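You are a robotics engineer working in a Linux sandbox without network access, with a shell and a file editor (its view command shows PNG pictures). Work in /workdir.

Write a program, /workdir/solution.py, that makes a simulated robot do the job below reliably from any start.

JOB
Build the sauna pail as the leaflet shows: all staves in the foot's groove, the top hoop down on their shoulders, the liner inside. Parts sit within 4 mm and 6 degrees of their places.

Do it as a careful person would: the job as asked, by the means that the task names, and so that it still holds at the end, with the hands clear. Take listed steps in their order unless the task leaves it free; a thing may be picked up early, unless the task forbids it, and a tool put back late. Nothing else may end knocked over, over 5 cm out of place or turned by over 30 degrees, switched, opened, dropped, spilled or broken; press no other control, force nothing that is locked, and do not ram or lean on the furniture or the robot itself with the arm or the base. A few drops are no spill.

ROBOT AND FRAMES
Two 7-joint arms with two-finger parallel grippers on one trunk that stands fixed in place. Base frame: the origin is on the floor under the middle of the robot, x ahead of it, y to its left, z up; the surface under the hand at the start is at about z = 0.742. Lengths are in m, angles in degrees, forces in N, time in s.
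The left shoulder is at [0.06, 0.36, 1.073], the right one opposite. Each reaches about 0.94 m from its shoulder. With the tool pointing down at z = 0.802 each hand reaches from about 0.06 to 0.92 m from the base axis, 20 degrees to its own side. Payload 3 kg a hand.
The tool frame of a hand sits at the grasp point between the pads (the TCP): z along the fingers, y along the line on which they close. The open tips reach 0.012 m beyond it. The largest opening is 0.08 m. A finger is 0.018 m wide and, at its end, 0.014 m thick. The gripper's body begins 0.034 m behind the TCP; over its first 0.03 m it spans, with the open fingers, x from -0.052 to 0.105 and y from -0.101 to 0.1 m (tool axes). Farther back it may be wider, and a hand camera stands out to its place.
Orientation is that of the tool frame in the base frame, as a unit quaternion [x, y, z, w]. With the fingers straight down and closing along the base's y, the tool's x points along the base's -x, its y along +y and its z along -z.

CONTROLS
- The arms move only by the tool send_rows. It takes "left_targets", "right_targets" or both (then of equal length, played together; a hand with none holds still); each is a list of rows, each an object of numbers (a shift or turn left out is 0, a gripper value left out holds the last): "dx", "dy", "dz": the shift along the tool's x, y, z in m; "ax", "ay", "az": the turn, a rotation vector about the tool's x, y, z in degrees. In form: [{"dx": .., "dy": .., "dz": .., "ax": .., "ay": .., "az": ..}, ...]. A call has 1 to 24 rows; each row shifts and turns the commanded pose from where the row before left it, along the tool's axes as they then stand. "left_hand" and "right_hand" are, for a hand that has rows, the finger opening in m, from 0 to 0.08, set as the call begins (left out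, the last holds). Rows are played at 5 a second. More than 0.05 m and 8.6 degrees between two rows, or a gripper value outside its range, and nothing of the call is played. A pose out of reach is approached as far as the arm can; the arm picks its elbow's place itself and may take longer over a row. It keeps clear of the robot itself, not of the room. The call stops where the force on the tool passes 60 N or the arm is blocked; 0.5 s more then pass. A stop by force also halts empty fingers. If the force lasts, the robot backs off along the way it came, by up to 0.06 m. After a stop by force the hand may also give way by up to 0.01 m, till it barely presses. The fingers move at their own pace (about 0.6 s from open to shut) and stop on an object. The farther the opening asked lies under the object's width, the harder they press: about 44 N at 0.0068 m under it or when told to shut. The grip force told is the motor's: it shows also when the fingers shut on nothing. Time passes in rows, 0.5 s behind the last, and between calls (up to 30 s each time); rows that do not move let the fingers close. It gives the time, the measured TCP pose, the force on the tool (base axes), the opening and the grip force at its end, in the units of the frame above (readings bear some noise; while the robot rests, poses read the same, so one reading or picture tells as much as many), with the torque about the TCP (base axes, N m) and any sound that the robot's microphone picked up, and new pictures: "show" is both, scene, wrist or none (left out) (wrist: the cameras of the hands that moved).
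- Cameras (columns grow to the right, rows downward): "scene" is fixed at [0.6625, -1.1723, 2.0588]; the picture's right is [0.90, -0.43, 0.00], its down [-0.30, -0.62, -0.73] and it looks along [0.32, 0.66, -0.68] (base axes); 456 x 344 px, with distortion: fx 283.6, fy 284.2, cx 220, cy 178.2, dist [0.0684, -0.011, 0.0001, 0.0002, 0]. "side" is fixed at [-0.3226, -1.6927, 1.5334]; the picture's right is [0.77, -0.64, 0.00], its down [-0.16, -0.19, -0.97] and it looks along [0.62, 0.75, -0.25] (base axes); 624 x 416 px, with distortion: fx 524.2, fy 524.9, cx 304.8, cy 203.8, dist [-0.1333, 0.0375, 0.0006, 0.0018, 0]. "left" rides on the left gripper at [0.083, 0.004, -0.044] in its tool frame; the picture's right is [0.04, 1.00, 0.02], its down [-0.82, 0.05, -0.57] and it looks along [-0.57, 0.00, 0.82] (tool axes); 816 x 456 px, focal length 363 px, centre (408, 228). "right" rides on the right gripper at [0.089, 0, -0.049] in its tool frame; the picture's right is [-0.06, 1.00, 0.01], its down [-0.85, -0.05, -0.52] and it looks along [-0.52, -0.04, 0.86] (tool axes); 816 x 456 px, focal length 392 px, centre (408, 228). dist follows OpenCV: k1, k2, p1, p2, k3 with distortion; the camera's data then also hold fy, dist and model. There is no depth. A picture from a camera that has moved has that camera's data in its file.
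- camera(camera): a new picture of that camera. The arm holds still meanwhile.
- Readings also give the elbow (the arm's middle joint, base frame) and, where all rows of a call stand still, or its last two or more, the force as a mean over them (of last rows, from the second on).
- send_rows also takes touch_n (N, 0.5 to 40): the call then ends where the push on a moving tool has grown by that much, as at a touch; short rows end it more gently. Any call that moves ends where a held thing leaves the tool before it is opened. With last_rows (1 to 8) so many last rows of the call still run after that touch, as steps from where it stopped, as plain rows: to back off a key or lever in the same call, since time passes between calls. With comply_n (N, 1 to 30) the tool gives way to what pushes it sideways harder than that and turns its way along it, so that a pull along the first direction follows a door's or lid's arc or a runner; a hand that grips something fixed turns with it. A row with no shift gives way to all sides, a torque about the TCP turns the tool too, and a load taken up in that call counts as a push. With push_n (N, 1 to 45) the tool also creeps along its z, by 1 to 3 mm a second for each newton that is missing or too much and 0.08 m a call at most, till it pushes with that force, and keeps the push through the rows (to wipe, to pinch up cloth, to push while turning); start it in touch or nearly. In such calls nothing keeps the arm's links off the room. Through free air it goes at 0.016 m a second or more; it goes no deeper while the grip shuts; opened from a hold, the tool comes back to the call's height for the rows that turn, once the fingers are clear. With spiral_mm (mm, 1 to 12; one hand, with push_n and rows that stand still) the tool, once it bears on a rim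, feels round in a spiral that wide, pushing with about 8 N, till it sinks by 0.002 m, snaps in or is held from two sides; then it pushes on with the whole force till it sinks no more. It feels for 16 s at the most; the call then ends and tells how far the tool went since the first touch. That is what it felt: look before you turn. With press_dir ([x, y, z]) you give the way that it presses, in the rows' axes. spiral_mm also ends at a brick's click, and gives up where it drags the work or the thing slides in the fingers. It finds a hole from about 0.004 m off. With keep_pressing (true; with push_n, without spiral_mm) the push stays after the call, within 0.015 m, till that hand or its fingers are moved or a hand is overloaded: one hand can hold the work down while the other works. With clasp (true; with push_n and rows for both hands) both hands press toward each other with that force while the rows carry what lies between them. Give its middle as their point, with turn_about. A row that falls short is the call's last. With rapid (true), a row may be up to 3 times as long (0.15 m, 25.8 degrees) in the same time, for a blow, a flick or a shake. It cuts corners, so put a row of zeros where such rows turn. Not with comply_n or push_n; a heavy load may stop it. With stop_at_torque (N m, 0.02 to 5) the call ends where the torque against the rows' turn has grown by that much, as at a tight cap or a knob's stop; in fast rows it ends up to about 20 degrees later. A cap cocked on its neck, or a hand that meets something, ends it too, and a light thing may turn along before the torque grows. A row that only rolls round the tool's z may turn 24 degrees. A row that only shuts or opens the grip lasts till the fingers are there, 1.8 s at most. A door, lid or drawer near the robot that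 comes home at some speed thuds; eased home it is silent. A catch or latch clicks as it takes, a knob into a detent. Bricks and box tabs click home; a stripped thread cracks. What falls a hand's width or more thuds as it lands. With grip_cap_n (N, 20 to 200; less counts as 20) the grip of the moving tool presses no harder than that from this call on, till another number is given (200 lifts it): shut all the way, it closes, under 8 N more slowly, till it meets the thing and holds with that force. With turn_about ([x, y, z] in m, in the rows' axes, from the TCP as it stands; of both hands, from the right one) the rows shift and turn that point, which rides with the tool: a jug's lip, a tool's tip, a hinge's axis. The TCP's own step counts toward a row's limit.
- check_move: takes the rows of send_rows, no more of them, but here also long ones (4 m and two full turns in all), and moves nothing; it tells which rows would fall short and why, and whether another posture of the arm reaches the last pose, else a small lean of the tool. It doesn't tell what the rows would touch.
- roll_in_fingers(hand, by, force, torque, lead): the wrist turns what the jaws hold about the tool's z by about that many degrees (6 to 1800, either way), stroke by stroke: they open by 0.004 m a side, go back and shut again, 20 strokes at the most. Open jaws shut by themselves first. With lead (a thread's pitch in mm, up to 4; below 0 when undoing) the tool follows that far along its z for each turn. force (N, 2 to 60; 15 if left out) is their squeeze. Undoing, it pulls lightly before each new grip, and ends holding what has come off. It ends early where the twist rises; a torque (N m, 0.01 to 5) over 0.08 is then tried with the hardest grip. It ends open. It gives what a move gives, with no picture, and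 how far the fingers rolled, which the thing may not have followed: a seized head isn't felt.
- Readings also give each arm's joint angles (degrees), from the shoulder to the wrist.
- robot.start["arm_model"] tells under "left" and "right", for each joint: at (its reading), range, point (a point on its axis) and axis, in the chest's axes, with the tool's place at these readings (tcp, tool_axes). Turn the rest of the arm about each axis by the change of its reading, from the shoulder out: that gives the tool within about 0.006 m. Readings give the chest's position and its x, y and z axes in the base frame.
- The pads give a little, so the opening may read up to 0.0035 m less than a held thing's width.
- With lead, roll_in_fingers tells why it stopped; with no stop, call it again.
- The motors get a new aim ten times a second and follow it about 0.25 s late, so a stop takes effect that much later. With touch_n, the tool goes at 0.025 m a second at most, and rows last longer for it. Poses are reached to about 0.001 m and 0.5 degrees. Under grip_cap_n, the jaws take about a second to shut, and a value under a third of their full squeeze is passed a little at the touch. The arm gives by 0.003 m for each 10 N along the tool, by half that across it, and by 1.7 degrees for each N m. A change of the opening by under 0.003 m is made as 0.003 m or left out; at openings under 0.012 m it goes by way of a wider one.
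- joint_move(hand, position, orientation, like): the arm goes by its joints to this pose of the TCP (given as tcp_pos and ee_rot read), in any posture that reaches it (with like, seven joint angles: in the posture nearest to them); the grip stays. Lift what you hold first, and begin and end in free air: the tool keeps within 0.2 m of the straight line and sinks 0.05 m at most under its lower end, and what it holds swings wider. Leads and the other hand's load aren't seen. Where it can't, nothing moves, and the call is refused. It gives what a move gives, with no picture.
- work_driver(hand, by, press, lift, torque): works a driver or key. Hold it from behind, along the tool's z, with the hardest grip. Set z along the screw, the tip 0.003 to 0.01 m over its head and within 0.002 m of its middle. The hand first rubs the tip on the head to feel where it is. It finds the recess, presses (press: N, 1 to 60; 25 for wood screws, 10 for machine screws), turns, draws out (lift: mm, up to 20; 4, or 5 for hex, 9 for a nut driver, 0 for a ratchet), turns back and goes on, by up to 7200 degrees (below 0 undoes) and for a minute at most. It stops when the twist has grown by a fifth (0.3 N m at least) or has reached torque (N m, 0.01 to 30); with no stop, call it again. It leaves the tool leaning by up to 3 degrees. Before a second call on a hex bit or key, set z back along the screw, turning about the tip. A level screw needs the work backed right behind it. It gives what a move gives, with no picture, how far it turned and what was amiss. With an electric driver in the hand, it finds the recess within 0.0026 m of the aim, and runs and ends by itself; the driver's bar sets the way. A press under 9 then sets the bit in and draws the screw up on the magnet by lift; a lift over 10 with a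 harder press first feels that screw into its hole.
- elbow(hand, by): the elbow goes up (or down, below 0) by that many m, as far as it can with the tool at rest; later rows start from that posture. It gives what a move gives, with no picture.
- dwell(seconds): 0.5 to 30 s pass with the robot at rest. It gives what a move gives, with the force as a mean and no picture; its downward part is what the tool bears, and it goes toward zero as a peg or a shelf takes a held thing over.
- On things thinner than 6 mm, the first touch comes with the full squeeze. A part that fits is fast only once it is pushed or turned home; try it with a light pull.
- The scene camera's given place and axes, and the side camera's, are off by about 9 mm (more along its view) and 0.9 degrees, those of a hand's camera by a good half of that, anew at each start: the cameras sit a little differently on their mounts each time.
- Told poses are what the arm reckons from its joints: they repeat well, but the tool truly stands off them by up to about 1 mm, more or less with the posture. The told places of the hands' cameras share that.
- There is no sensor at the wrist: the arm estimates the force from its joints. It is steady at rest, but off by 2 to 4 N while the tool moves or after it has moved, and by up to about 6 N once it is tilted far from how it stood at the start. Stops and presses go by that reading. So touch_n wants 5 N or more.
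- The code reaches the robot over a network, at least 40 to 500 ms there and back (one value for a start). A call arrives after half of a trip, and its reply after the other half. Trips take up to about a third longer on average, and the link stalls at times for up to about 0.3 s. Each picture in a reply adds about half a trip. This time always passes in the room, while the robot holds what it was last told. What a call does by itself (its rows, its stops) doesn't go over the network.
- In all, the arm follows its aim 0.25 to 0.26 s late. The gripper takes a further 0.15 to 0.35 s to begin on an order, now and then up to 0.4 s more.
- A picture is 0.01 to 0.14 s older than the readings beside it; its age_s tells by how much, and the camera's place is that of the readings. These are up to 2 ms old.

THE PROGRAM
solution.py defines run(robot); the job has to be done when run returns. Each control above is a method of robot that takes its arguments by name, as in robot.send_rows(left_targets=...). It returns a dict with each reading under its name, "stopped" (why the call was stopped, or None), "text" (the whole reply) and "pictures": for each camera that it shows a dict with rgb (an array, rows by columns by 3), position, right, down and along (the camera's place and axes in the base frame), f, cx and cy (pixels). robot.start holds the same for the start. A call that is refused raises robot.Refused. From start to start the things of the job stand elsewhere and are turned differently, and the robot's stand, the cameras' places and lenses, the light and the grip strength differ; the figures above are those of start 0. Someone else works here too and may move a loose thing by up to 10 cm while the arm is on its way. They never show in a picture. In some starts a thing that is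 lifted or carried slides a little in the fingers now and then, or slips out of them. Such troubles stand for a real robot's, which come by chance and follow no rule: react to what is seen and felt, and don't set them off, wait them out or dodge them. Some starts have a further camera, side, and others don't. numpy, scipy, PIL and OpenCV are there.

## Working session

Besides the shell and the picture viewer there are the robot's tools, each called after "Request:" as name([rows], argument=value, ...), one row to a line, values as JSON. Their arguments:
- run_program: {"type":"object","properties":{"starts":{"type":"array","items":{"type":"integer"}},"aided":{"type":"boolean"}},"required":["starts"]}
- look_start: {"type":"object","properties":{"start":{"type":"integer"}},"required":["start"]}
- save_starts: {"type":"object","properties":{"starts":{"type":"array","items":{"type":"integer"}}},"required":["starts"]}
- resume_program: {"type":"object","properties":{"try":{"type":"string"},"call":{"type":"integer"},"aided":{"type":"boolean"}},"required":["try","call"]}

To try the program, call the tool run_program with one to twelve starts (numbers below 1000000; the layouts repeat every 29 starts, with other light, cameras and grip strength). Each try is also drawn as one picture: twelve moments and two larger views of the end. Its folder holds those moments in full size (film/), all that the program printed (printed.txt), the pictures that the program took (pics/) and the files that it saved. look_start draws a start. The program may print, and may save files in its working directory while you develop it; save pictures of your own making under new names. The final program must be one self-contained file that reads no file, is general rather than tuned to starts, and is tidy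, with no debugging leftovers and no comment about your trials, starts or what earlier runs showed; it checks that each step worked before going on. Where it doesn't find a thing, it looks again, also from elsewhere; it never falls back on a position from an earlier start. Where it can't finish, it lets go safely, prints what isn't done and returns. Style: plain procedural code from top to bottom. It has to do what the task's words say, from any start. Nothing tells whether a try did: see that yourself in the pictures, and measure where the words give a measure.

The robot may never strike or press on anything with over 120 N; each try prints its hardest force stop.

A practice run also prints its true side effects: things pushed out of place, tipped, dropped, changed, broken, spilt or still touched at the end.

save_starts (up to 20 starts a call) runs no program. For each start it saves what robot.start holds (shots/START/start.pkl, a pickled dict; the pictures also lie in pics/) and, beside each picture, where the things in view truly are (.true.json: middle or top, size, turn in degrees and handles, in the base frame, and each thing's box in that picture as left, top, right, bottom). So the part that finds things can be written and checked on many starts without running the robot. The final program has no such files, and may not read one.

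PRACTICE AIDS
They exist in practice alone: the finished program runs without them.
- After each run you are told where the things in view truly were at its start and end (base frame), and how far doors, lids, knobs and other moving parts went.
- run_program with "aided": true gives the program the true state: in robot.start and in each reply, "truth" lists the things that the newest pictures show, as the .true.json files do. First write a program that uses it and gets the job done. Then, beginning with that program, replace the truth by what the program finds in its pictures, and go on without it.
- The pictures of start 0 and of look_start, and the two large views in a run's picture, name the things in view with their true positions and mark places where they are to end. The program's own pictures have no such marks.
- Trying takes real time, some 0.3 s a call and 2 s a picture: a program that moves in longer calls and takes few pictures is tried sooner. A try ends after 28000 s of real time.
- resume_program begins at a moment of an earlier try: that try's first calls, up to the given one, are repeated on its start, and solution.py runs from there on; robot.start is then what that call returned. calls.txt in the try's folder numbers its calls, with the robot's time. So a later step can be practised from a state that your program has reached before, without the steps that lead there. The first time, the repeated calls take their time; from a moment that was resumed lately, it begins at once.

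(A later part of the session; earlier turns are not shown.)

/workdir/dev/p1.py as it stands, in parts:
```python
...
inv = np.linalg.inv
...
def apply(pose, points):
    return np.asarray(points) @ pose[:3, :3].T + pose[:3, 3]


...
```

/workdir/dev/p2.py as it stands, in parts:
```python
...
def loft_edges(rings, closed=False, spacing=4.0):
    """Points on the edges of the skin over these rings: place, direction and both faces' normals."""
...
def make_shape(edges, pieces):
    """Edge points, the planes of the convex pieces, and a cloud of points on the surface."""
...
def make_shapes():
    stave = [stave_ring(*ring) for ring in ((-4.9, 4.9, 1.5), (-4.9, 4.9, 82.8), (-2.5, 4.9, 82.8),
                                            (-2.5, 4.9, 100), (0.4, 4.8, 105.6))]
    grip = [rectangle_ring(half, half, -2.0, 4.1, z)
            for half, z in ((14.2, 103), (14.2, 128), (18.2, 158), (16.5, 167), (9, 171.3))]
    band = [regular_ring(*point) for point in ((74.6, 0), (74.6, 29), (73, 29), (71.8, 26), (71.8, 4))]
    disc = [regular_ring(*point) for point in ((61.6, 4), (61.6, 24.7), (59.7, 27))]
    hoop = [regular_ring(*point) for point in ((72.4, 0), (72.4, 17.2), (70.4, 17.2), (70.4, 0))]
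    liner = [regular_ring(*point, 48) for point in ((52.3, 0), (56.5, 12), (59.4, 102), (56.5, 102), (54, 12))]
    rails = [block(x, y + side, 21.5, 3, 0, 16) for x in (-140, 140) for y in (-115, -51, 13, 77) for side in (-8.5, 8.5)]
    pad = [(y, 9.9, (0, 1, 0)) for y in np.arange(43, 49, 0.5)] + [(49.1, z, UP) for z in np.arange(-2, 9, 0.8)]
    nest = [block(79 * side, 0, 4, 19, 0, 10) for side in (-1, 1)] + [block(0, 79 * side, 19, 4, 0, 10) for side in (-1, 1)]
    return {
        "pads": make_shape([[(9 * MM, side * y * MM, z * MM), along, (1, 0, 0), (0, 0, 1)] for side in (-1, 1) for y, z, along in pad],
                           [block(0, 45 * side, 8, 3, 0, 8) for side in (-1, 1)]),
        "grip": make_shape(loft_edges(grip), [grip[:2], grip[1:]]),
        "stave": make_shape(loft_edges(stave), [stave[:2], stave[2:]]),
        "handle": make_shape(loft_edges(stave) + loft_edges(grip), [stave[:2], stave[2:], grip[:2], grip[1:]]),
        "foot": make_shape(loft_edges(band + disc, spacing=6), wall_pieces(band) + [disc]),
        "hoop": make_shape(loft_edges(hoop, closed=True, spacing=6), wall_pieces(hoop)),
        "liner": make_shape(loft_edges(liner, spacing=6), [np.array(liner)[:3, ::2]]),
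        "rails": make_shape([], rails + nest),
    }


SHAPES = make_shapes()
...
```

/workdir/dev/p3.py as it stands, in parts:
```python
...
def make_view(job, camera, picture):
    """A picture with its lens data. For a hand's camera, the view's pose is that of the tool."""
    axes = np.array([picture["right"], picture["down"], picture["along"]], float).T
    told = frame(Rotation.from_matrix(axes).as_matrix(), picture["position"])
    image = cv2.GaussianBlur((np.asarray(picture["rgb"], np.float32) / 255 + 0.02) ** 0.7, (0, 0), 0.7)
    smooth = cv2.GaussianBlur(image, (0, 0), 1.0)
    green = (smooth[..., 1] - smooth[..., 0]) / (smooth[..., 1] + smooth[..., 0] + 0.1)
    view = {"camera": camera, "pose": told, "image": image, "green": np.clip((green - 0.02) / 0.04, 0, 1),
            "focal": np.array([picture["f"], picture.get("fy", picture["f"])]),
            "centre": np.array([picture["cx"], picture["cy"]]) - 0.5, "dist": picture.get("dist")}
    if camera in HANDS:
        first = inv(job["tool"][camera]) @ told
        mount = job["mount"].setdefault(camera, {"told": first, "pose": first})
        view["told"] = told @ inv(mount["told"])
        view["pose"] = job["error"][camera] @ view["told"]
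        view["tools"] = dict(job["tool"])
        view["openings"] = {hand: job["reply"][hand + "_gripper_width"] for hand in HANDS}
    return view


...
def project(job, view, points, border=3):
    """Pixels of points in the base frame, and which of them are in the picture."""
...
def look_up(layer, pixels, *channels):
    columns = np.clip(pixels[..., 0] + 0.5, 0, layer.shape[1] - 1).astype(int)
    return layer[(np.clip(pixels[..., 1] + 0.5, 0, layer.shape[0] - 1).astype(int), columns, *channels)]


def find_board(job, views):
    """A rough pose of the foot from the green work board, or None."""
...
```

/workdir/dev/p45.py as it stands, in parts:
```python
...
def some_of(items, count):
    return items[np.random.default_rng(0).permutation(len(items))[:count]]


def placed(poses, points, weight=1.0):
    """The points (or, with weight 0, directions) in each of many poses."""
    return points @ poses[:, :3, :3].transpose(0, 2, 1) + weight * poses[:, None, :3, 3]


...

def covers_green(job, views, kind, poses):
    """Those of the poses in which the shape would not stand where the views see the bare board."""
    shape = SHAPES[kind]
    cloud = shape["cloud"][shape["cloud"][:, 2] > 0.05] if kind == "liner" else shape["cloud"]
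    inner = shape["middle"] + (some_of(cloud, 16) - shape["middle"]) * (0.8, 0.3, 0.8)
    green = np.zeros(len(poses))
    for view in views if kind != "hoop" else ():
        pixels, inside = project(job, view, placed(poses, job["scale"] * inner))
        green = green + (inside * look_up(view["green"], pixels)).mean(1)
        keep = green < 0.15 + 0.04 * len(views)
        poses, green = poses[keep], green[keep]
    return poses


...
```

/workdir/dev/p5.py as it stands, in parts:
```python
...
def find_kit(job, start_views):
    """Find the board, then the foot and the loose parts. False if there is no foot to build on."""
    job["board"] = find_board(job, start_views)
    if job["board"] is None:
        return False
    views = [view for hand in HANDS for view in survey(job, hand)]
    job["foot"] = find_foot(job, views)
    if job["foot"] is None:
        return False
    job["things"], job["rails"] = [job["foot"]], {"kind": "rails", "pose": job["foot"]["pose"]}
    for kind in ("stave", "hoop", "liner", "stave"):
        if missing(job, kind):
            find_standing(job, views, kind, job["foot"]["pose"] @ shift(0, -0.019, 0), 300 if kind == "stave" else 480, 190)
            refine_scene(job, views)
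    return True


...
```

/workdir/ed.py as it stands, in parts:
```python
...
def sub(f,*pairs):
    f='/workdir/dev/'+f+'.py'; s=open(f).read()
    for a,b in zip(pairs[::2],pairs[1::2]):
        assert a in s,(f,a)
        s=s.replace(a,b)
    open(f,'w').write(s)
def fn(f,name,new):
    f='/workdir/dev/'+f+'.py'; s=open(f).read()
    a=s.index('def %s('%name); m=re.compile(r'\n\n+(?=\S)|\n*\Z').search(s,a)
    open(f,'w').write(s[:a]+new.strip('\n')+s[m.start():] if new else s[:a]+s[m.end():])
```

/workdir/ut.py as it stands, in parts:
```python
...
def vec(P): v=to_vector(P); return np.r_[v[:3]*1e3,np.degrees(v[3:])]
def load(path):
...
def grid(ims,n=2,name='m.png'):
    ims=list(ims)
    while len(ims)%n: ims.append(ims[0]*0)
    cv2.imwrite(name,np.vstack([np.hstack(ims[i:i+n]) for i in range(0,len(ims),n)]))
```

```bash
cd /workdir && cat dev/p6.py dev/p7.py dev/z.py 2>/dev/null || cat z.py
```

```text
# ---------------------------------------------------------------- choosing hand and grip

def stave_seat(job, slot):
    """Slot 0 is the far side of the foot; the others follow clockwise, seen from above."""
    return job["foot"]["pose"] @ turn("z", 180 - 45 * slot) @ kit_shift(job, 0, -GROOVE_RADIUS, GROOVE_FLOOR)


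def seats(job, kind, slot):
    """The poses in which a part counts as fitted."""
    if kind in ("stave", "handle"):
        return [stave_seat(job, slot)]
    height, step = (GROOVE_FLOOR + SHOULDER, 45) if kind == "hoop" else (DISC_TOP, 30)
    return [job["foot"]["pose"] @ turn("z", yaw) @ kit_shift(job, 0, 0, height) for yaw in range(0, 360, step)]


def tips_at(spot, heading, lean):
    """The tool pose, leaned about its closing line, that brings the lowest edge of the fingertips to the spot's height."""
    drop = 12 * np.cos(np.radians(lean)) + 9 * abs(np.sin(np.radians(lean)))
    return spot @ shift(0, 0, drop * MM) @ turn("z", heading) @ turn("y", 180 + lean)


def grips(job, kind):
    """Ways to hold a part, best first: the tool's pose in the part's frame, the held width and a cost."""
    options = []
    for heading in (0, 180):
        for lean in (0, -8, 8, -15, 15, -20, 20, -25, 25, -30, 30, -35, 35, -42, 42, -50, 50, -58, 58):
            cost = (lean / 20) ** 2
            if kind == "stave":
                for aside in (0, -7, 7, -13, 13, -19, 19, -24, 24):
                    options.append((tips_at(kit_shift(job, aside, 1.2, 85), heading, lean), 7.4, cost + (aside / 13) ** 2))
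                options.append((tips_at(kit_shift(job, 0, -2.5, 83), heading + 90, lean), 57, cost + 1))
            elif kind == "handle":
                options.append((tips_at(kit_shift(job, 0, 1, 138), heading, lean), 6.1, cost))
                options.append((tips_at(kit_shift(job, 0, 1, 147), heading + 90, lean), 36.4, cost + 2))
            else:
                spot, wall = (kit_shift(job, 0, HOOP_RADIUS, HOOP_TOP - 10), 2.2) if kind == "hoop" else (
                    kit_shift(job, 0, LINER_RADIUS, LINER_TOP - 15), 4)
                options += [(tips_at(turn("z", yaw) @ spot, heading, lean), wall, 3 * cost) for yaw in range(0, 360, 45)]
    return [{"pose": pose, "width": width * MM * job["scale"], "cost": cost}
            for pose, width, cost in sorted(options, key=lambda option: option[2])]


def distance_to_boxes(boxes, points):
    points = points[(abs(points[:, :2]) < 0.15).all(1) & (points[:, 2] < 0.03)]
    gaps = np.maximum(np.maximum(boxes[:, None, 0] - points, points - boxes[:, None, 1]), 0)
    return np.sqrt((gaps ** 2).sum(2).min(initial=0.02 ** 2))


def surroundings(job, part):
    return np.vstack([cloud_of(job, thing) for thing in others(job, part)])


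def pose_cost(job, hand, pose, opening, cloud, rise=0.125):
    """How near a tool pose and the rise from it come to the arm's limits, the cloud, the board and the leaflet."""
    length, roll = np.min([spare_reach(hand, raised(pose, height)) for height in (0, rise)], axis=0)
    if length < 0.006 or roll < 5:
        return np.inf
    boxes = gripper_boxes(job, hand, opening)
    corners = apply(inv(job["board"]) @ pose, boxes[:, np.array(list(np.ndindex(2, 2, 2))), np.arange(3)])
    leaflet = ((0.14 - corners[..., 1]) * 0.88 + corners[..., 2] * 0.48).min()
    gap = min(distance_to_boxes(boxes, apply(inv(pose), cloud)), leaflet, corners[2:, :, 2].min())
    if gap < 2.5 * MM:
        return np.inf
    return max(0, 0.03 - length) * 60 + max(0, 25 - roll) / 15 + max(0, 0.008 - gap) * 500


def best_transfer(job, parts, goals, by_faces, limit=np.inf):
    """The cheapest way to take one of the parts to one of the goals in one grip, or None."""
    best = None
    for part in parts:
        cloud, own = surroundings(job, part.get("original", part)), job["scale"] * SHAPES[part["kind"]]["cloud"]
        for grip in grips(job, part["kind"]):
            for hand in HANDS if grip["cost"] < limit and (grip["width"] < 0.045 or not by_faces) else ():
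                opening = grip["width"] + FINGER_ROOM
                cost = grip["cost"] + pose_cost(job, hand, part["pose"] @ grip["pose"], opening, cloud)
                if cost >= limit or distance_to_boxes(gripper_boxes(job, hand, opening)[6:], apply(inv(grip["pose"]), own)) < 5 * MM:
                    continue
                for index, goal in enumerate(goals):
                    release = raised(goal, 0.025 if part["kind"] == "hoop" else 0.0) @ grip["pose"]
                    total = cost + pose_cost(job, hand, release, grip["width"] + RELEASE_ROOM, cloud)
                    if total < limit:
                        limit, best = total, {"part": part, "hand": hand, "grip": grip, "goal": goal, "cost": total}
    return best


def free_places(job, part):
    """Upright poses on the board with room to set the part down."""
    tree = cKDTree(surroundings(job, part)[:, :2])
    if part["kind"] in ("stave", "handle"):
        spots, yaws = [(0, -125), (-60, -125), (60, -125), (-220, -110), (220, -110), (-230, -20), (230, -20)], range(0, 360, 45)
    else:
        spots, yaws = [(side * x, y) for side in (-1, 1) for x in (250, 290) for y in (-85, -20, 40)], (0, 22)
    poses = [job["board"] @ kit_shift(job, x, y, 0) @ turn("z", yaw) for x, y in spots for yaw in yaws]
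    return [pose for pose in poses if tree.query(cloud_of(job, {**part, "pose": pose})[:, :2])[0].min() > 0.012]


def plan_step(job, parts, goals):
    """A transfer straight to a goal or else, marked as a stopover, to a place from which one leads there."""
    plan = best_transfer(job, parts, goals, True)
    if plan and plan["cost"] < STOPOVER_COST:
        return plan
    for place in free_places(job, parts[0]):
        limit = plan["cost"] - STOPOVER_COST if plan else np.inf
        first = best_transfer(job, parts, [place], False, limit)
        second = first and best_transfer(job, [{**first["part"], "pose": place, "original": first["part"]}], goals, True, limit - first["cost"])
        if second:
            plan = {**first, "cost": first["cost"] + second["cost"] + STOPOVER_COST, "stopover": True}
    return plan

FINGER_ROOM, RELEASE_ROOM, STOPOVER_COST = 0.016, 0.010, 5
STEPS = [("handle", 0)] + [("stave", slot) for slot in (1, 2, 3, 4, 7, 6, 5)] + [("hoop", None), ("liner", None)]


# ---------------------------------------------------------------- moving a part

def misfit(job, part, seat):
    """How far a part is from a seat: sideways (m), upward at its highest (m) and in angle (degrees)."""
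    offset = inv(seat) @ part["pose"]
    shape = SHAPES[part["kind"]]
    points = job["scale"] * np.vstack([shape["middle"], *shape["corners"]])
    moved = apply(offset, points) - points
    return norm(moved[0, :2]), moved[:, 2].max(), tilt_of(offset) if part["kind"] == "liner" else difference(seat, part["pose"])[1]


def occupant(job, kind, slot):
    """The part that has entered this seat, even if it is not fully down, or None."""
    for part in job["things"]:
        for seat in seats(job, kind, slot) if part["kind"] == kind else ():
            aside, high, angle = misfit(job, part, seat)
            if aside < 0.008 and angle < 12 and -0.005 < high < {"hoop": 0.03, "liner": 0.05}.get(kind, 0.02):
                return part
    return None


def loose_parts(job):
    fitted = [job["foot"]] + [occupant(job, *step) for step in STEPS]
    return [thing for thing in job["things"] if not any(thing is other for other in fitted)]


def pick_up(job, hand, part, grip):
    """Grip the part and lift it a little, looking twice on the way whether it is still there."""
    take_turn(job, hand)
    grasp = part["pose"] @ grip["pose"]
    travel(job, hand, within_reach(hand, grasp, job["board"][2, 3] + TRAVEL_HEIGHT), opening=grip["width"] + FINGER_ROOM)
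    views = observe(job, [hand])
    if not all_in_place(job, views) or not move(job, hand, [raised(grasp, 0.035)], step=0.025):
        return False
    views += observe(job, [hand])
    if not all_in_place(job, views[1:]):
        return False
    fit(job, views, [part], [leeway(part, (0.7, 0.7, 0.3), (0.1, 0.1, 0.7))], (4, 3, 2), others(job, part))
    true(job,part,'before grasp')
    if not move(job, hand, [part["pose"] @ grip["pose"]], step=0.005, touch=8):
        return False
    part["hold"] = inv(job["tool"][hand]) @ part["pose"]
    part["hold"][1, 3] = inv(grip["pose"])[1, 3]
    width = set_fingers(job, hand, 0.0)
    if not max(0.001, grip["width"] - 0.004) < width < grip["width"] + 0.004:
        set_fingers(job, hand, grip["width"] + FINGER_ROOM)
        lose(job, part)
        return False
    return bear(job, hand, part, [raised(job["aim"][hand], 0.03)], step=0.01)


def holding(job, hand):
    return job["reply"][hand + "_gripper_width"] > 0.001 and job["reply"][hand + "_grip_force"] > 5


def bear(job, hand, part, goals, **options):
    """Move with a part in the fingers. False if the move did not end as planned."""
    arrived = move(job, hand, goals, **options)
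    part["pose"] = job["tool"][hand] @ part["hold"]
    return arrived and holding(job, hand)


def see_held(job, hand, part):
    """Measure how the part sits in the fingers now."""
    views = observe(job, HANDS, part)
    tool = views[HANDS.index(hand)]["pose"]
    part["pose"] = tool @ part["hold"]
    true(job,part,'held, predicted')
    quality = track(job, views, part, (2.5, 0.6, 2.5), (1.5, 3, 1), inv(part["hold"]))
    log('held',round(quality,2),vec(inv(tool)@part['pose']@inv(part['hold'])),*[np.array(support(job,[v],part,others(job,part))) for v in views])
    true(job,part,'held, seen')
    if quality > STILL_THERE:
        part["hold"] = inv(tool) @ part["pose"]
    return quality > STILL_THERE


def carry(job, hand, part, goal):
    """Lift the part over all that is on the way, and bring it above the goal."""
    start, end = job["aim"][hand], goal @ inv(part["hold"])
    cloud, way = surroundings(job, part), np.linspace(part["pose"][:2, 3], goal[:2, 3], 30)
    below = cKDTree(way).query(cloud[:, :2])[0] < (0.06 if part["kind"] in ("stave", "handle") else 0.2)
    hang = max(start[2, 3] - cloud_of(job, part)[:, 2].min(), end[2, 3] - goal[2, 3])
    height = max(job["board"][2, 3] + TRAVEL_HEIGHT, cloud[below, 2].max(initial=0) + hang + 0.03)
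    lift = [raised(start, 0.09)] if height > start[2, 3] + 0.09 else []
    return bear(job, hand, part, lift + [within_reach(hand, start, height), within_reach(hand, end, height)])


def put_in(job, hand, part, goal, stopover):
    """Bring the part to the mouth of its seat, a little aside of what it has to pass, and feel it down."""
    far = job["foot"]["pose"][:3, 1]
    aside, mouth, enough = {"hoop": (0.01 * far, 0.033, 0.021), "liner": (-0.005 * far, 0.095, 0.004)}.get(
        part["kind"], (-0.005 * goal[:3, 1], 0.032, 0.004))
    if stopover:
        aside, mouth, enough = 0 * far, 0.02, 0.004
    if not carry(job, hand, part, shift(*aside) @ goal) or not see_held(job, hand, part):
        return False
    for nudge in ((0, 0), (0, 1.3), (0, -1.3), (1.3, 0.5), (-1.3, 0.5), (0, 2.6), (0, -2.6)):
        above = shift(*aside) @ raised(goal, mouth) @ inv(part["hold"])
        if job["aim"][hand][2, 3] > above[2, 3] + 0.03:
            bear(job, hand, part, [raised(above, min(0.085, job["aim"][hand][2, 3] - above[2, 3]))], step=0.02)
        if not bear(job, hand, part, [above], step=0.005, touch=8) or not see_held(job, hand, part):
            return False
        seat = goal @ shift(nudge[0] * MM, nudge[1] * MM, 0) @ inv(part["hold"])
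        bear(job, hand, part, [raised(seat, mouth - 0.002)], step=0.002, degrees=1.0)
        if bear(job, hand, part, [raised(seat, 0.005)], step=0.003, touch=7, loaded=True):
            bear(job, hand, part, [raised(seat, -0.005)], step=0.001, touch=6, loaded=True)
        if not holding(job, hand):
            return False
        log('depth',nudge,round((part["pose"][2, 3] - goal[2, 3])*1e3,1))
        if part["pose"][2, 3] - goal[2, 3] < enough:
            return True
        bear(job, hand, part, [raised(seat, mouth)], step=0.01)
    return False


def let_go(job, hand, part, grip):
    """Open, draw back and see where the part has come to rest."""
    set_fingers(job, hand, grip["width"] + RELEASE_ROOM)
    move(job, hand, [raised(job["aim"][hand], 0.03)], step=0.01)
    move(job, hand, [within_reach(hand, job["aim"][hand], job["board"][2, 3] + TRAVEL_HEIGHT)])
    quality = track(job, observe(job, HANDS, part), part, (1.5, 1.5, 4), (2, 2, 1), shift(*SHAPES[part["kind"]]["middle"]))
    log('rest',round(quality,2)); true(job,part,'rest')
    if quality < STILL_THERE:
        lose(job, part)


def transfer(job, plan):
    hand, part, grip = plan["hand"], plan["part"], plan["grip"]
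    if pick_up(job, hand, part, grip):
        if put_in(job, hand, part, plan["goal"], "stopover" in plan):
            let_go(job, hand, part, grip)
            log('misfit',np.array(misfit(job,part,plan['goal']))*[1e3,1e3,1])
        else:
            raise Trouble()
    elif 'hold' in part and job["reply"][hand + "_grip_force"] > 5:
        raise Trouble()


def run(robot):
    job = {"robot": robot, "tool": {}, "mount": {}, "parked": set(), "scale": 1.0,
           "error": {hand: np.eye(4) for hand in HANDS}, "random": np.random.default_rng(0)}
    JOB.append(job)
    note_reply(job, robot.start)
    job["aim"] = dict(job["tool"])
    views = [make_view(job, camera, picture) for camera, picture in robot.start["pictures"].items()]
    if not find_kit(job, views):
        return
    log('scale',job['scale'],[vec(inv(m['told'])@m['pose']) for m in job['mount'].values()])
    for _ in range(30):
        todo = [step for step in STEPS if occupant(job, *step) is None]
        if not find_lost(job) or len(todo)<2:
            break
        kind, slot = [step for step in STEPS if occupant(job, *step) is None][0]
        plan = plan_step(job, [part for part in loose_parts(job) if part["kind"] == kind], seats(job, kind, slot))
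        if plan is None:
            log('NO PLAN',kind,slot)
            break
        mark(job,kind,slot,plan)
        transfer(job, plan)
    mark(job,'end',None,None)
    for hand in HANDS:
        park(job, hand)

import pickle,traceback,time,copy
np.set_printoptions(suppress=True,linewidth=200,precision=2,legacy='1.25')
class Trouble(Exception): pass
JOB=[];REC=[];TRUTH=[];STATES=[];LINES=[]
KINDS={'long handle stave':'handle','pail stave':'stave','copper top hoop':'hoop','black pail liner':'liner','pail foot':'foot'}
def vec(P): v=to_vector(P); return np.r_[v[:3]*1e3,np.degrees(v[3:])]
def log(*a): LINES.append(f'[{len(REC)}] '+' '.join(map(str,a)))
def true(job,part,what):
    c=apply(part['pose'],[0,0,job['scale']*MM*dict(stave=53,handle=86,hoop=8.6,liner=51,foot=14.5)[part['kind']]])
    T=[t for t in TRUTH if KINDS.get(t['name'])==part['kind']]
    if T:
        t=min(T,key=lambda t:norm(t['centre']-c)); yaw=np.degrees(np.arctan2(part['pose'][1,0],part['pose'][0,0]))
        log('   TRUE',what,'err',(c-t['centre'])@part['pose'][:3,:3]*1e3,'yaw',round((yaw-t['yaw']+22.5)%45-22.5,1),'tilt',round(tilt_of(part['pose']),1),t['tilt'])
def mark(job,kind,slot,plan):
    STATES.append((len(REC),copy.deepcopy({k:v for k,v in job.items() if k not in('robot','reply')})))
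    if plan: log('=====',kind,slot,plan['hand'],'w',round(plan['grip']['width']*1e3),'cost',round(plan['cost'],1),'stop' if 'stopover' in plan else '',vec(inv(job['board'])@plan['part']['pose'])[[0,1,5]].round(),tool_numbers(plan['hand'],plan['part']['pose']@plan['grip']['pose']),tool_numbers(plan['hand'],plan['goal']@plan['grip']['pose']))
    else: log('=====',kind)
class Spy:
    def __init__(s,r): s.r=r; s.start=r.start; s.Refused=r.Refused
    def __getattr__(s,name):
        def call(**k):
            r=getattr(s.r,name)(**k)
            REC.append((name,k,{**r,'pictures':{c:{a:b for a,b in p.items() if a!='rgb'} for c,p in r.get('pictures',{}).items()}}))
            if name=='camera': TRUTH.extend(r.get('truth',[]))
            elif name!='check_move':
                TRUTH.clear(); h=k.get('hand') or ('left' if 'left_targets' in k else 'right')
                if r['stopped'] or 'ound' in r['text']: log('  stop',h[0],r['time_s'],(r['stopped'] or '')[:110].replace('the force on the tool changed by as much as was asked; the commanded pose now','touch'),r[h+'_wrist_force'],r[h+'_gripper_width'],[l for l in r['text'].split('\n') if 'ound' in l] or '')
            return r
        return call
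_move=move
def move(job,hand,goals,*a,**k):
    ok=_move(job,hand,goals,*a,**k)
    if not ok and not job['reply']['stopped']: log('  SHORT',hand,vec(inv(goals[-1])@job['tool'][hand]),job['reply'][hand+'_joint angles'],np.array(spare_reach(hand,goals[-1])))
    return ok
_run=run
def run(robot):
    spy=Spy(robot)
    try: _run(spy)
    except Trouble:
        log('TROUBLE'); job=JOB[0]
        for h in HANDS: snap(job,h)
        spy.camera(camera='scene')
    except Exception: log('CRASH',traceback.format_exc())
    pickle.dump((robot.start,REC,STATES),open('rec.pkl','wb'))
    open('log.txt','w').write('\n'.join(LINES)+'\n')
```

```bash
cd /workdir && cat t17.py rp.py ut.py ed.py; ls runs shots
```

```text
from rp import *
verbose='-v' in sys.argv
ut.log=lambda *a: (verbose or a[0]!='cand') and print('   ',*a)
for s in sys.argv[1:]:
    if s=='-v': continue
    if '_' in s: R=Run(s); job=R.fresh(); V=[R.view(i,job) for i in R.cams[:12]]; T=R.truth(R.cams[:12]); k=0; B=job['board']
    else: job,V,T,k=load(f'runs/011_start{s}/views.pkl'); B=find_board(job,V[:-12]); V=V[-12:]
    ut.find_board=lambda *a:B; ut.survey=lambda job,h:[v for v in V if v['camera']==h]
    t0=time.time(); find_kit(job,None)
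    d=np.array([min(((t['pose']-u['pose'])[:3,3]*1e3 for u in T),key=norm) for t in job['things'] if t['kind']!='hoop'])
    print(s,round(k,3),round(job['scale'],3),len(job['things']),d.mean(0),d.std(0),np.array([support(job,V,t,others(job,t))[0] for t in job['things']]),round(time.time()-t0),flush=True)
from ut import *
def log(*a): print(*a)
def true(*a): pass
def mark(*a): pass
import ut
ut.log=log; ut.true=true; ut.mark=mark; ut.JOB=[]
np.set_printoptions(legacy='1.25')
class Run:
    """recorded try: .view(i,job) gives the view of call index i (0-based), .job(i) the last marked state before it"""
    def __init__(s,d):
        s.d=d=glob.glob(f'/workdir/runs/{d}')[0]; s.start,s.rec,s.states=pickle.load(open(d+'/rec.pkl','rb'))
        fs=sorted((f for f in glob.glob(d+'/pics/*.png') if '/000_' not in f),key=lambda f:int(f.split('/')[-1].split('_')[0]))
        s.cams=[i for i,r in enumerate(s.rec) if r[0]=='camera']; s.files=dict(zip(s.cams,fs[-len(s.cams):]))
    def job(s,i): 
        import copy
        return copy.deepcopy(([j for n,j in s.states if n<=i] or [s.states[0][1]])[-1])
    def rgb(s,i): return cv2.imread(s.files[i])[...,::-1].copy()
    def view(s,i,job):
        j=i
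        while j>=0 and s.rec[j][0] in('camera','check_move'): j-=1
        note_reply(job,s.rec[j][2] if j>=0 else s.start)
        c=s.rec[i][1]['camera']; rgb=s.rgb(i); v=make_view(job,c,{**s.rec[i][2]['pictures'][c],'rgb':rgb}); v['rgb']=rgb; v['i']=i; v['age']=s.rec[i][2]['pictures'][c].get('age_s')
        return v
    def truth(s,idx):
        T=[]
        for i in idx:
            for t in s.rec[i][2].get('truth',[]):
                if t['name'] in KIND and not any(b['name']==t['name'] and norm(np.subtract(b['centre'],t['centre']))<.003 for b in T): T.append(t)
        return [dict(kind=KIND[t['name']],pose=tp(t),t=t) for t in T]
    def fresh(s):
        job=dict(tool={},mount={},error={h:np.eye(4) for h in HANDS},random=np.random.default_rng(0),scale=1.0); note_reply(job,s.start)
        job['board']=find_board(job,[make_view(job,c,p) for c,p in s.start['pictures'].items()]); return job
import os,pickle,sys,time
os.environ['OMP_NUM_THREADS']='1';os.environ['OPENBLAS_NUM_THREADS']='1'
import glob
for _f in sorted(glob.glob('/workdir/dev/p[0-9]*.py')): exec(compile(open(_f).read(),_f,'exec'))
np.set_printoptions(suppress=True,linewidth=200,precision=2)
KIND={'long handle stave':'handle','pail stave':'stave','copper top hoop':'hoop','black pail liner':'liner','pail foot':'foot'}
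def tp(t): return shift(t['centre'][0],t['centre'][1],t['foot_top_z'][0])@turn('z',t['yaw'])
def vec(P): v=to_vector(P); return np.r_[v[:3]*1e3,np.degrees(v[3:])]
def load(path):
    L=pickle.load(open(path,'rb'))
    job=dict(tool={},mount={},error={h:np.eye(4) for h in HANDS},random=np.random.default_rng(0),scale=1.0)
    V=[];T=[]
    for e in L:
        job['reply']=e['reply']; job['tool']=e['tool']
        v=make_view(job,e['camera'],e['picture']); v['rgb']=e['picture']['rgb']; V.append(v)
        for t in e['reply'].get('truth',[]):
            if not any(b['name']==t['name'] and b.get('centre')==t.get('centre') for b in T): T.append(t)
    k=[t['size'][0]/.732 for t in T if 'board' in t['name']] or [t['size'][2]/.172 for t in T if 'long' in t['name']]
    return job,V,[dict(kind=KIND[t['name']],pose=tp(t),t=t) for t in T if t['name'] in KIND],k[0]
def draw(job,view,things,scenery=(),z=2,crop=None):
    im=cv2.resize(np.ascontiguousarray(view['rgb'][...,::-1]),None,fx=z,fy=z,interpolation=cv2.INTER_CUBIC)
    for t in things:
        e,o=edges_in_view(job,view,t,[*things,*scenery])
        px=project(job,view,apply(t['pose'],job['scale']*e[:,0]))[0]
        for p,q in zip(px,o): cv2.circle(im,tuple(np.round(((p+.5)*z-.5)*16).astype(int)),14,(255,255,0) if q else (255,0,255),-1,cv2.LINE_AA,4)
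    if crop is not None:
        c=(project(job,view,crop[0])[0]*z).astype(int); w,h=crop[1:]
        im=cv2.getRectSubPix(im,(w,h),(float(c[0]),float(c[1])))
    return im
def grid(ims,n=2,name='m.png'):
    ims=list(ims)
    while len(ims)%n: ims.append(ims[0]*0)
    cv2.imwrite(name,np.vstack([np.hstack(ims[i:i+n]) for i in range(0,len(ims),n)]))
import re
def sub(f,*pairs):
    f='/workdir/dev/'+f+'.py'; s=open(f).read()
    for a,b in zip(pairs[::2],pairs[1::2]):
        assert a in s,(f,a)
        s=s.replace(a,b)
    open(f,'w').write(s)
def fn(f,name,new):
    f='/workdir/dev/'+f+'.py'; s=open(f).read()
    a=s.index('def %s('%name); m=re.compile(r'\n\n+(?=\S)|\n*\Z').search(s,a)
    open(f,'w').write(s[:a]+new.strip('\n')+s[m.start():] if new else s[:a]+s[m.end():])
runs:
003_start0
004_start1
005_start14
006_start0
007_start0
008_start0
009_start0
010_start0
011_start0
011_start10
011_start12
011_start13
011_start16
011_start18
011_start2
011_start7
012_start3

shots:
0
1
10
11
12
13
14
15
16
17
18
2
3
4
5
6
7
8
9
```

```bash
cd /workdir && (python3 t17.py -v 13 > /tmp/a13 & python3 t17.py -v 18 > /tmp/a18; wait); cat /tmp/a13 | cut -c1-200; cat /tmp/a18 | cut -c1-200
```

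```text
    foot [0.76 0.61] [array([  1.87,   0.14, -10.66,   0.27,   0.37,   0.15]), array([ 0.25, -1.63, -0.15,  0.07,  0.08,  0.57])]
    pads [-3.65  0.15  0.89] (0.7532482831553517, 52.0)
    pads [-0.03  1.5  -1.58] (0.8968443658903652, 52.0)
    foot [0.68 0.69] [array([ 2.02,  2.88, -8.04,  0.49,  0.48,  0.36]), array([ 1.96, -0.53, -1.35,  0.07, -0.15,  0.76])]
    cand stave [127.98   4.83   0.45] [0.59 0.39]
    cand stave [-144.01    2.69    0.45] [0.72 0.46]
    cand stave [-143.04 -121.31    0.45] [0.43 0.75]
    cand stave [116.64 -79.26 170.45] [0.62 0.43]
    cand stave [-139.51  -61.28   10.45] [0.46 0.7 ]
    cand stave [-148.48   62.66    0.45] [0.41 0.65]
    cand stave [ 129.11 -139.17   20.45] [0.35 0.4 ]
    cand stave [127.48  68.83   0.45] [0.33 0.51]
    cand stave [ 117.11 -139.26   20.45] [0.35 0.44]
    cand stave [ 141.11 -139.07   10.45] [0.36 0.43]
    cand stave [  21.27 -160.02    0.45] [0.3  0.31]
    cand stave [ 129.24 -155.17  170.45] [0.33 0.27]
    cand stave [128.64 -79.17 170.45] [0.62 0.47]
    cand stave [ 105.18 -147.36   20.45] [0.32 0.34]
    cand stave [  37.27 -159.89    0.45] [0.33 0.33]
    cand stave [-260.76   97.78  170.45] [0.32 0.35]
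    cand stave [ 117.21 -151.26   10.45] [0.36 0.44]
    cand stave [  93.24 -155.45   10.45] [0.31 0.23]
    cand stave [  81.27 -159.54    0.45] [0.27 0.28]
    cand stave [-294.62 -174.5    20.45] [0.37 0.29]
    cand stave [  69.24 -155.64    0.45] [0.27 0.3 ]
    cand stave [-252.67   85.84  170.45] [0.31 0.34]
    cand stave [-286.72 -162.44    0.45] [0.39 0.37]
    cand stave [ -86.66 -168.86  170.45] [0.27 0.26]
    cand hoop [-336.    83.    22.5] [0.77]
    cand liner [300.  -7.   0.] [0.45]
    cand liner [312.  -7.   0.] [0.48]
    cand liner [-408.  -37.    0.] [0.29]
    cand liner [-0. -7.  0.] [0.26]
    cand liner [-132.  119.    0.] [0.24]
    cand liner [480.  65.   0.] [0.25]
    cand liner [-444.   17.    0.] [0.28]
    cand liner [-336.   65.    0.] [0.37]
    cand liner [-210.  155.    0.] [0.27]
    cand liner [-348.   65.    0.] [0.3]
    cand liner [-402.  -19.    0.] [0.31]
    cand liner [-402.   23.    0.] [0.29]
    cand liner [-432.   71.    0.] [0.27]
    cand liner [-192.  125.    0.] [0.26]
    cand liner [-396.  -43.    0.] [0.28]
    cand stave [ 136. -135.   20.] [0.41 0.66]
13 0.97 0.97 10 [ 0.7  -0.61 -1.46] [0.61 0.63 0.21] [0.76 0.8  0.86 0.85 0.81 0.84 0.84 0.78 0.82 0.77] 99
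    foot [0.79 0.71] [array([ 2.2 , -1.99,  2.06,  0.29,  0.37,  0.07]), array([-0.53,  2.08, -0.84, -0.08,  0.52,  0.24])]
    pads [-0.8   0.27  0.25] (0.8736621007435078, 52.0)
    pads [-0.69  0.27 -0.37] (0.8821916258537243, 47.0)
    foot [0.78 0.74] [array([ 2.4 , -1.42,  2.67,  0.35,  0.4 ,  0.1 ]), array([-0.18,  3.02, -0.8 ,  0.03,  0.49,  0.29])]
    cand stave [-146.41 -121.45  169.96] [0.81 0.52]
    cand stave [-146.36  -33.45   -0.04] [0.45 0.81]
    cand stave [133.64 -33.63  -0.04] [0.47 0.87]
    cand stave [129.67   6.38  19.96] [0.86 0.53]
    cand stave [ 133.59 -121.63    9.96] [0.54 0.83]
    cand stave [ -50.43 -149.51  169.96] [0.33 0.35]
    cand stave [117.74 118.38   9.96] [0.43 0.82]
    cand stave [-102.43 -141.48   -0.04] [0.35 0.33]
    cand stave [-146.32   34.55   -0.04] [0.37 0.77]
    cand stave [ -62.43 -149.5   169.96] [0.37 0.31]
    cand stave [  17.57 -141.55   -0.04] [0.31 0.3 ]
    cand stave [ -82.43 -149.49  169.96] [0.31 0.35]
    cand stave [  49.57 -141.57   -0.04] [0.3 0.3]
    cand stave [  29.57 -141.56   -0.04] [0.31 0.31]
    cand stave [ -90.43 -141.48   -0.04] [0.36 0.34]
    cand stave [  61.57 -149.58  169.96] [0.33 0.3 ]
    cand stave [  89.57 -145.6   169.96] [0.3  0.33]
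    cand stave [ -10.43 -149.53  169.96] [0.3  0.35]
    cand stave [ -34.43 -149.52  169.96] [0.36 0.31]
    cand stave [ 101.57 -141.61   -0.04] [0.34 0.31]
    cand stave [  73.57 -141.59    9.96] [0.38 0.3 ]
    cand stave [ -70.44 -157.5   169.96] [0.34 0.32]
    cand stave [-126.43 -141.46   -0.04] [0.34 0.34]
    cand stave [ -98.44 -153.48  169.96] [0.35 0.28]
    cand stave [-150.43 -141.45   -0.04] [0.46 0.37]
    cand stave [   1.57 -145.54  169.96] [0.31 0.31]
    cand stave [-114.43 -141.47   -0.04] [0.36 0.36]
    cand stave [  41.56 -153.57  169.96] [0.32 0.34]
    cand stave [ -42.44 -157.51  169.96] [0.33 0.31]
    cand hoop [-336.   47.   15.] [0.74]
    cand liner [-420.   41.    0.] [0.29]
    cand liner [-420.   -1.    0.] [0.32]
    cand liner [ 0. -7.  0.] [0.3]
    cand liner [468.  53.   0.] [0.38]
    cand liner [-222.  167.    0.] [0.29]
    cand liner [-414.  -91.    0.] [0.3]
    cand liner [-420.   17.    0.] [0.3]
    cand liner [-408.   23.    0.] [0.33]
    cand liner [480.  59.   0.] [0.34]
    cand liner [-438.  -43.    0.] [0.26]
    cand liner [-216.  155.    0.] [0.28]
    cand liner [-24. 167.   0.] [0.32]
    cand liner [-156. -199.    0.] [0.25]
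    cand liner [-420.  -13.    0.] [0.27]
    cand liner [-414.  -31.    0.] [0.3]
    cand stave [ -48. -167.  170.] [0.32 0.32]
    cand stave [ -96. -159.   -0.] [0.34 0.33]
    cand stave [  24. -159.   -0.] [0.31 0.3 ]
    cand stave [ -36. -167.  170.] [0.32 0.31]
    cand stave [ -84. -163.  170.] [0.36 0.34]
18 1.015 1.014 9 [-0.44  0.11  0.12] [0.37 0.43 0.15] [0.81 0.83 0.84 0.89 0.89 0.86 0.84 0.84 0.76] 107
```

```bash
cd /workdir && cat > t18.py <<'E'
from rp import *
for s in (13,18):
    job,V,T,k=load(f'runs/011_start{s}/views.pkl')
    F=[t for t in T if t['kind']=='foot'][0]['pose']
    B=find_board(job,V[:-12])
    print(s)
    for t in T: print('  ',t['kind'],vec(inv(B)@t['pose'])[[0,1,2,5]].round(),t['t']['tilt'])
    grid([cv2.resize(v['rgb'][...,::-1],None,fx=.5,fy=.5,interpolation=cv2.INTER_AREA) for v in V[-12:]],3,f'/tmp/m{s}.png')
E
python3 t18.py
```

```text
13
   handle [-144.  -61.    3.  180.] 0
   stave [-145.   64.    3.  180.] 0
   stave [127.   3.   3.  -0.] 0
   stave [118. -83.   3. 171.] 0
   stave [ 127. -145.    3. -161.] 0
   stave [-144. -122.    3.  180.] 0
   stave [127.  65.   3. 180.] 0
   stave [-144.    1.    3.   -0.] 0
   hoop [-345.   68.  -10.   25.] 6
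   liner [293. -16.   3.  20.] 0
   foot [ -8. -10.   3.  -0.] 0
18
   handle [-148.   31.  -12.  180.] 0
   stave [ 117.  115.  -12. -167.] 0
   stave [132.   5. -12.  15.] 0
   stave [ 135.  -34.  -12. -178.] 0
   stave [ 133. -121.  -12. -168.] 0
   stave [-145. -119.  -12.  176.] 0
   stave [-165.   71.  -12.  173.] 0
   stave [-149.  -33.  -12.  180.] 0
   hoop [-343.   65.  -12. -169.] 0
   liner [299. -89. -12. 178.] 0
   foot [ -6.  19. -12.   0.] 0
```

View /tmp/m18.png

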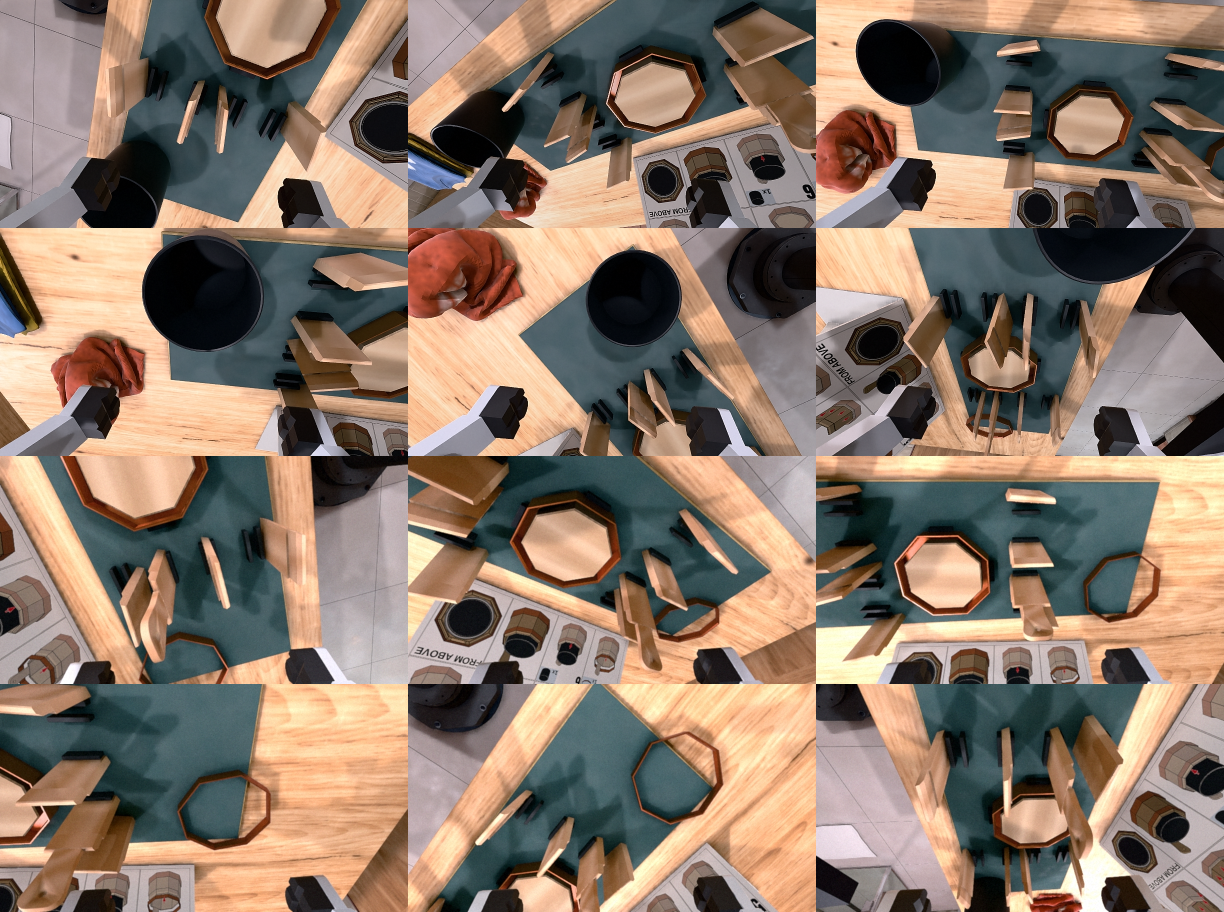

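```bash
cd /workdir && cat > t18.py <<'E'
from rp import *
for s in (0,2,7,10,12,13,16,18):
    job,V,T,k=load(f'runs/011_start{s}/views.pkl'); job['scale']=k
    V=V[-12:]
    out=[]
    for kind in ('liner','stave'):
        shape=SHAPES[kind]
        cloud = shape["cloud"][shape["cloud"][:, 2] > 0.05] if kind == "liner" else shape["cloud"]
        inner = shape["middle"] + (some_of(cloud, 16) - shape["middle"]) * (0.8, 0.3, 0.8)
        g=[];b=[]
        for t in T:
            if t['kind']!=kind: continue
            for v in V:
                px,ins=project(job,v,apply(t['pose'],k*inner))
                g+=list(look_up(v['green'],px)[ins]); b+=list(look_up(v['image'],px)[ins].max(-1))
        out.append(f"{kind} green {np.mean(g):.2f} bright {np.percentile(b,[5,50,95])}")
    bb=np.concatenate([v['image'].max(-1)[v['green']>.9] for v in V[6:9]])
    print(s,*out,'board',np.percentile(bb,[2,10,50,95]))
E
python3 t18.py
```

```text
0 liner green 0.02 bright [0.08 0.13 0.32] stave green 0.03 bright [0.41 0.64 0.77] board [0.2  0.31 0.49 0.57]
2 liner green 0.01 bright [0.08 0.12 0.24] stave green 0.00 bright [0.45 0.65 0.84] board [0.17 0.28 0.47 0.57]
7 liner green 0.04 bright [0.08 0.13 0.38] stave green 0.05 bright [0.26 0.62 0.76] board [0.16 0.35 0.52 0.59]
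10 liner green 0.05 bright [0.07 0.11 0.45] stave green 0.00 bright [0.53 0.7  0.93] board [0.19 0.32 0.5  0.6 ]
12 liner green 0.14 bright [0.07 0.11 0.29] stave green 0.05 bright [0.4  0.65 0.82] board [0.18 0.32 0.45 0.53]
13 liner green 0.00 bright [0.07 0.1  0.22] stave green 0.00 bright [0.49 0.66 0.84] board [0.14 0.3  0.44 0.53]
16 liner green 0.02 bright [0.07 0.11 0.3 ] stave green 0.00 bright [0.37 0.52 0.73] board [0.14 0.23 0.37 0.44]
18 liner green 0.43 bright [0.07 0.09 0.2 ] stave green 0.00 bright [0.48 0.67 0.93] board [0.16 0.31 0.48 0.59]
```

```bash
cd /workdir && python3 - <<'E'
from ed import *
sub('p2','make_shape(loft_edges(liner, spacing=6), [np.array(liner)[:3, ::2]])','make_shape(loft_edges(liner, spacing=6), [np.array(liner)[:, ::2]])',
 '((52.3, 0), (56.5, 12), (59.4, 102), (56.5, 102), (54, 12))','((52.3, 0), (56.5, 12), (59.4, 102))')
sub('p3','''"image": image, "green": np.clip((green - 0.02) / 0.04, 0, 1),
''','''"image": image,
            "green": np.clip((green - 0.02) / 0.04, 0, 1), "light": smooth.max(-1) > 0.35,
''')
fn('p45','covers_green','''
def of_right_colour(job, views, kind, poses):
    """Those of the poses in which a stave would not stand before bare board, nor the black liner before anything light."""
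    shape = SHAPES[kind]
    inner = shape["middle"] + (some_of(shape["cloud"], 16) - shape["middle"]) * (0.8, 0.3, 0.8)
    wrong = np.zeros(len(poses))
    for view in views if kind != "hoop" else ():
        pixels, inside = project(job, view, placed(poses, job["scale"] * inner))
        wrong = wrong + (inside * look_up(view["light" if kind == "liner" else "green"], pixels)).mean(1)
        keep = wrong < 0.15 + 0.04 * len(views)
        poses, wrong = poses[keep], wrong[keep]
    return poses
''')
sub('p45','covers_green(','of_right_colour(')
sub('p5','''300 if kind == "stave" else 480, 190)''','''*((230, 128) if kind == "stave" else (420, 150)))''')
E
(python3 t17.py -v 13 0 7 12 > /tmp/a13 & python3 t17.py -v 18 2 10 16 > /tmp/a18; wait); cat /tmp/a13 /tmp/a18 | awk '/cand/{n++; if ($0 ~ /liner|hoop/) print; next} /foot|pads/{next} {print n, $0; n=0}' | cut -c1-200
```

```text
    cand hoop [-336.    83.    22.5] [0.77]
    cand liner [300.  -7.   0.] [0.47]
    cand liner [312.  -1.   0.] [0.5]
24 13 0.97 0.97 11 [ 0.78 -0.58 -1.63] [0.66 0.6  0.46] [0.76 0.79 0.86 0.85 0.8  0.84 0.84 0.78 0.83 0.58 0.77] 59
    cand hoop [-336.   -55.     7.5] [0.71]
    cand liner [330. -91.   0.] [0.76]
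10 0 1.0 0.999 11 [-0.84  0.29  0.08] [0.43 0.33 0.25] [0.76 0.85 0.83 0.78 0.87 0.78 0.84 0.78 0.79 0.72 0.79] 36
    cand hoop [-342.  -37.   15.] [0.84]
    cand liner [336. -13.   0.] [0.84]
10 7 0.959 0.954 11 [-0.1   0.97  0.4 ] [0.44 0.59 0.27] [0.87 0.9  0.9  0.93 0.91 0.91 0.88 0.89 0.87 0.84 0.85] 35
    cand hoop [-330.  -109.     7.5] [0.68]
    cand liner [282.  89.  -0.] [0.81]
10 12 0.97 0.968 11 [0.39 0.12 0.73] [0.48 0.57 0.16] [0.77 0.83 0.85 0.78 0.83 0.84 0.87 0.82 0.77 0.73 0.83] 36
    cand hoop [-336.   47.   15.] [0.75]
    cand liner [ 306. -109.   -0.] [0.86]
10 18 1.015 1.014 11 [-0.42  0.17  0.06] [0.35 0.42 0.15] [0.81 0.83 0.84 0.88 0.89 0.86 0.84 0.83 0.84 0.76 0.88] 36
    cand hoop [-372.  -19.   30.] [0.86]
    cand liner [ 288. -109.   -0.] [0.87]
10 2 1.031 1.03 11 [0.1  0.24 0.42] [0.24 0.26 0.15] [0.86 0.91 0.91 0.9  0.86 0.89 0.89 0.9  0.89 0.87 0.89] 37
    cand hoop [-360.    17.    22.5] [0.8]
    cand liner [294.   5.  -0.] [0.78]
10 10 1.008 1.009 11 [ 0.54 -0.04 -0.02] [0.26 0.43 0.16] [0.82 0.87 0.88 0.85 0.87 0.87 0.85 0.81 0.87 0.82 0.8 ] 36
    cand hoop [-300.  -133.    22.5] [0.79]
9 16 1.014 1.015 10 [ 0.33 -0.07 -0.02] [0.3  0.34 0.11] [0.81 0.87 0.85 0.87 0.82 0.87 0.86 0.85 0.85 0.81] 36
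```

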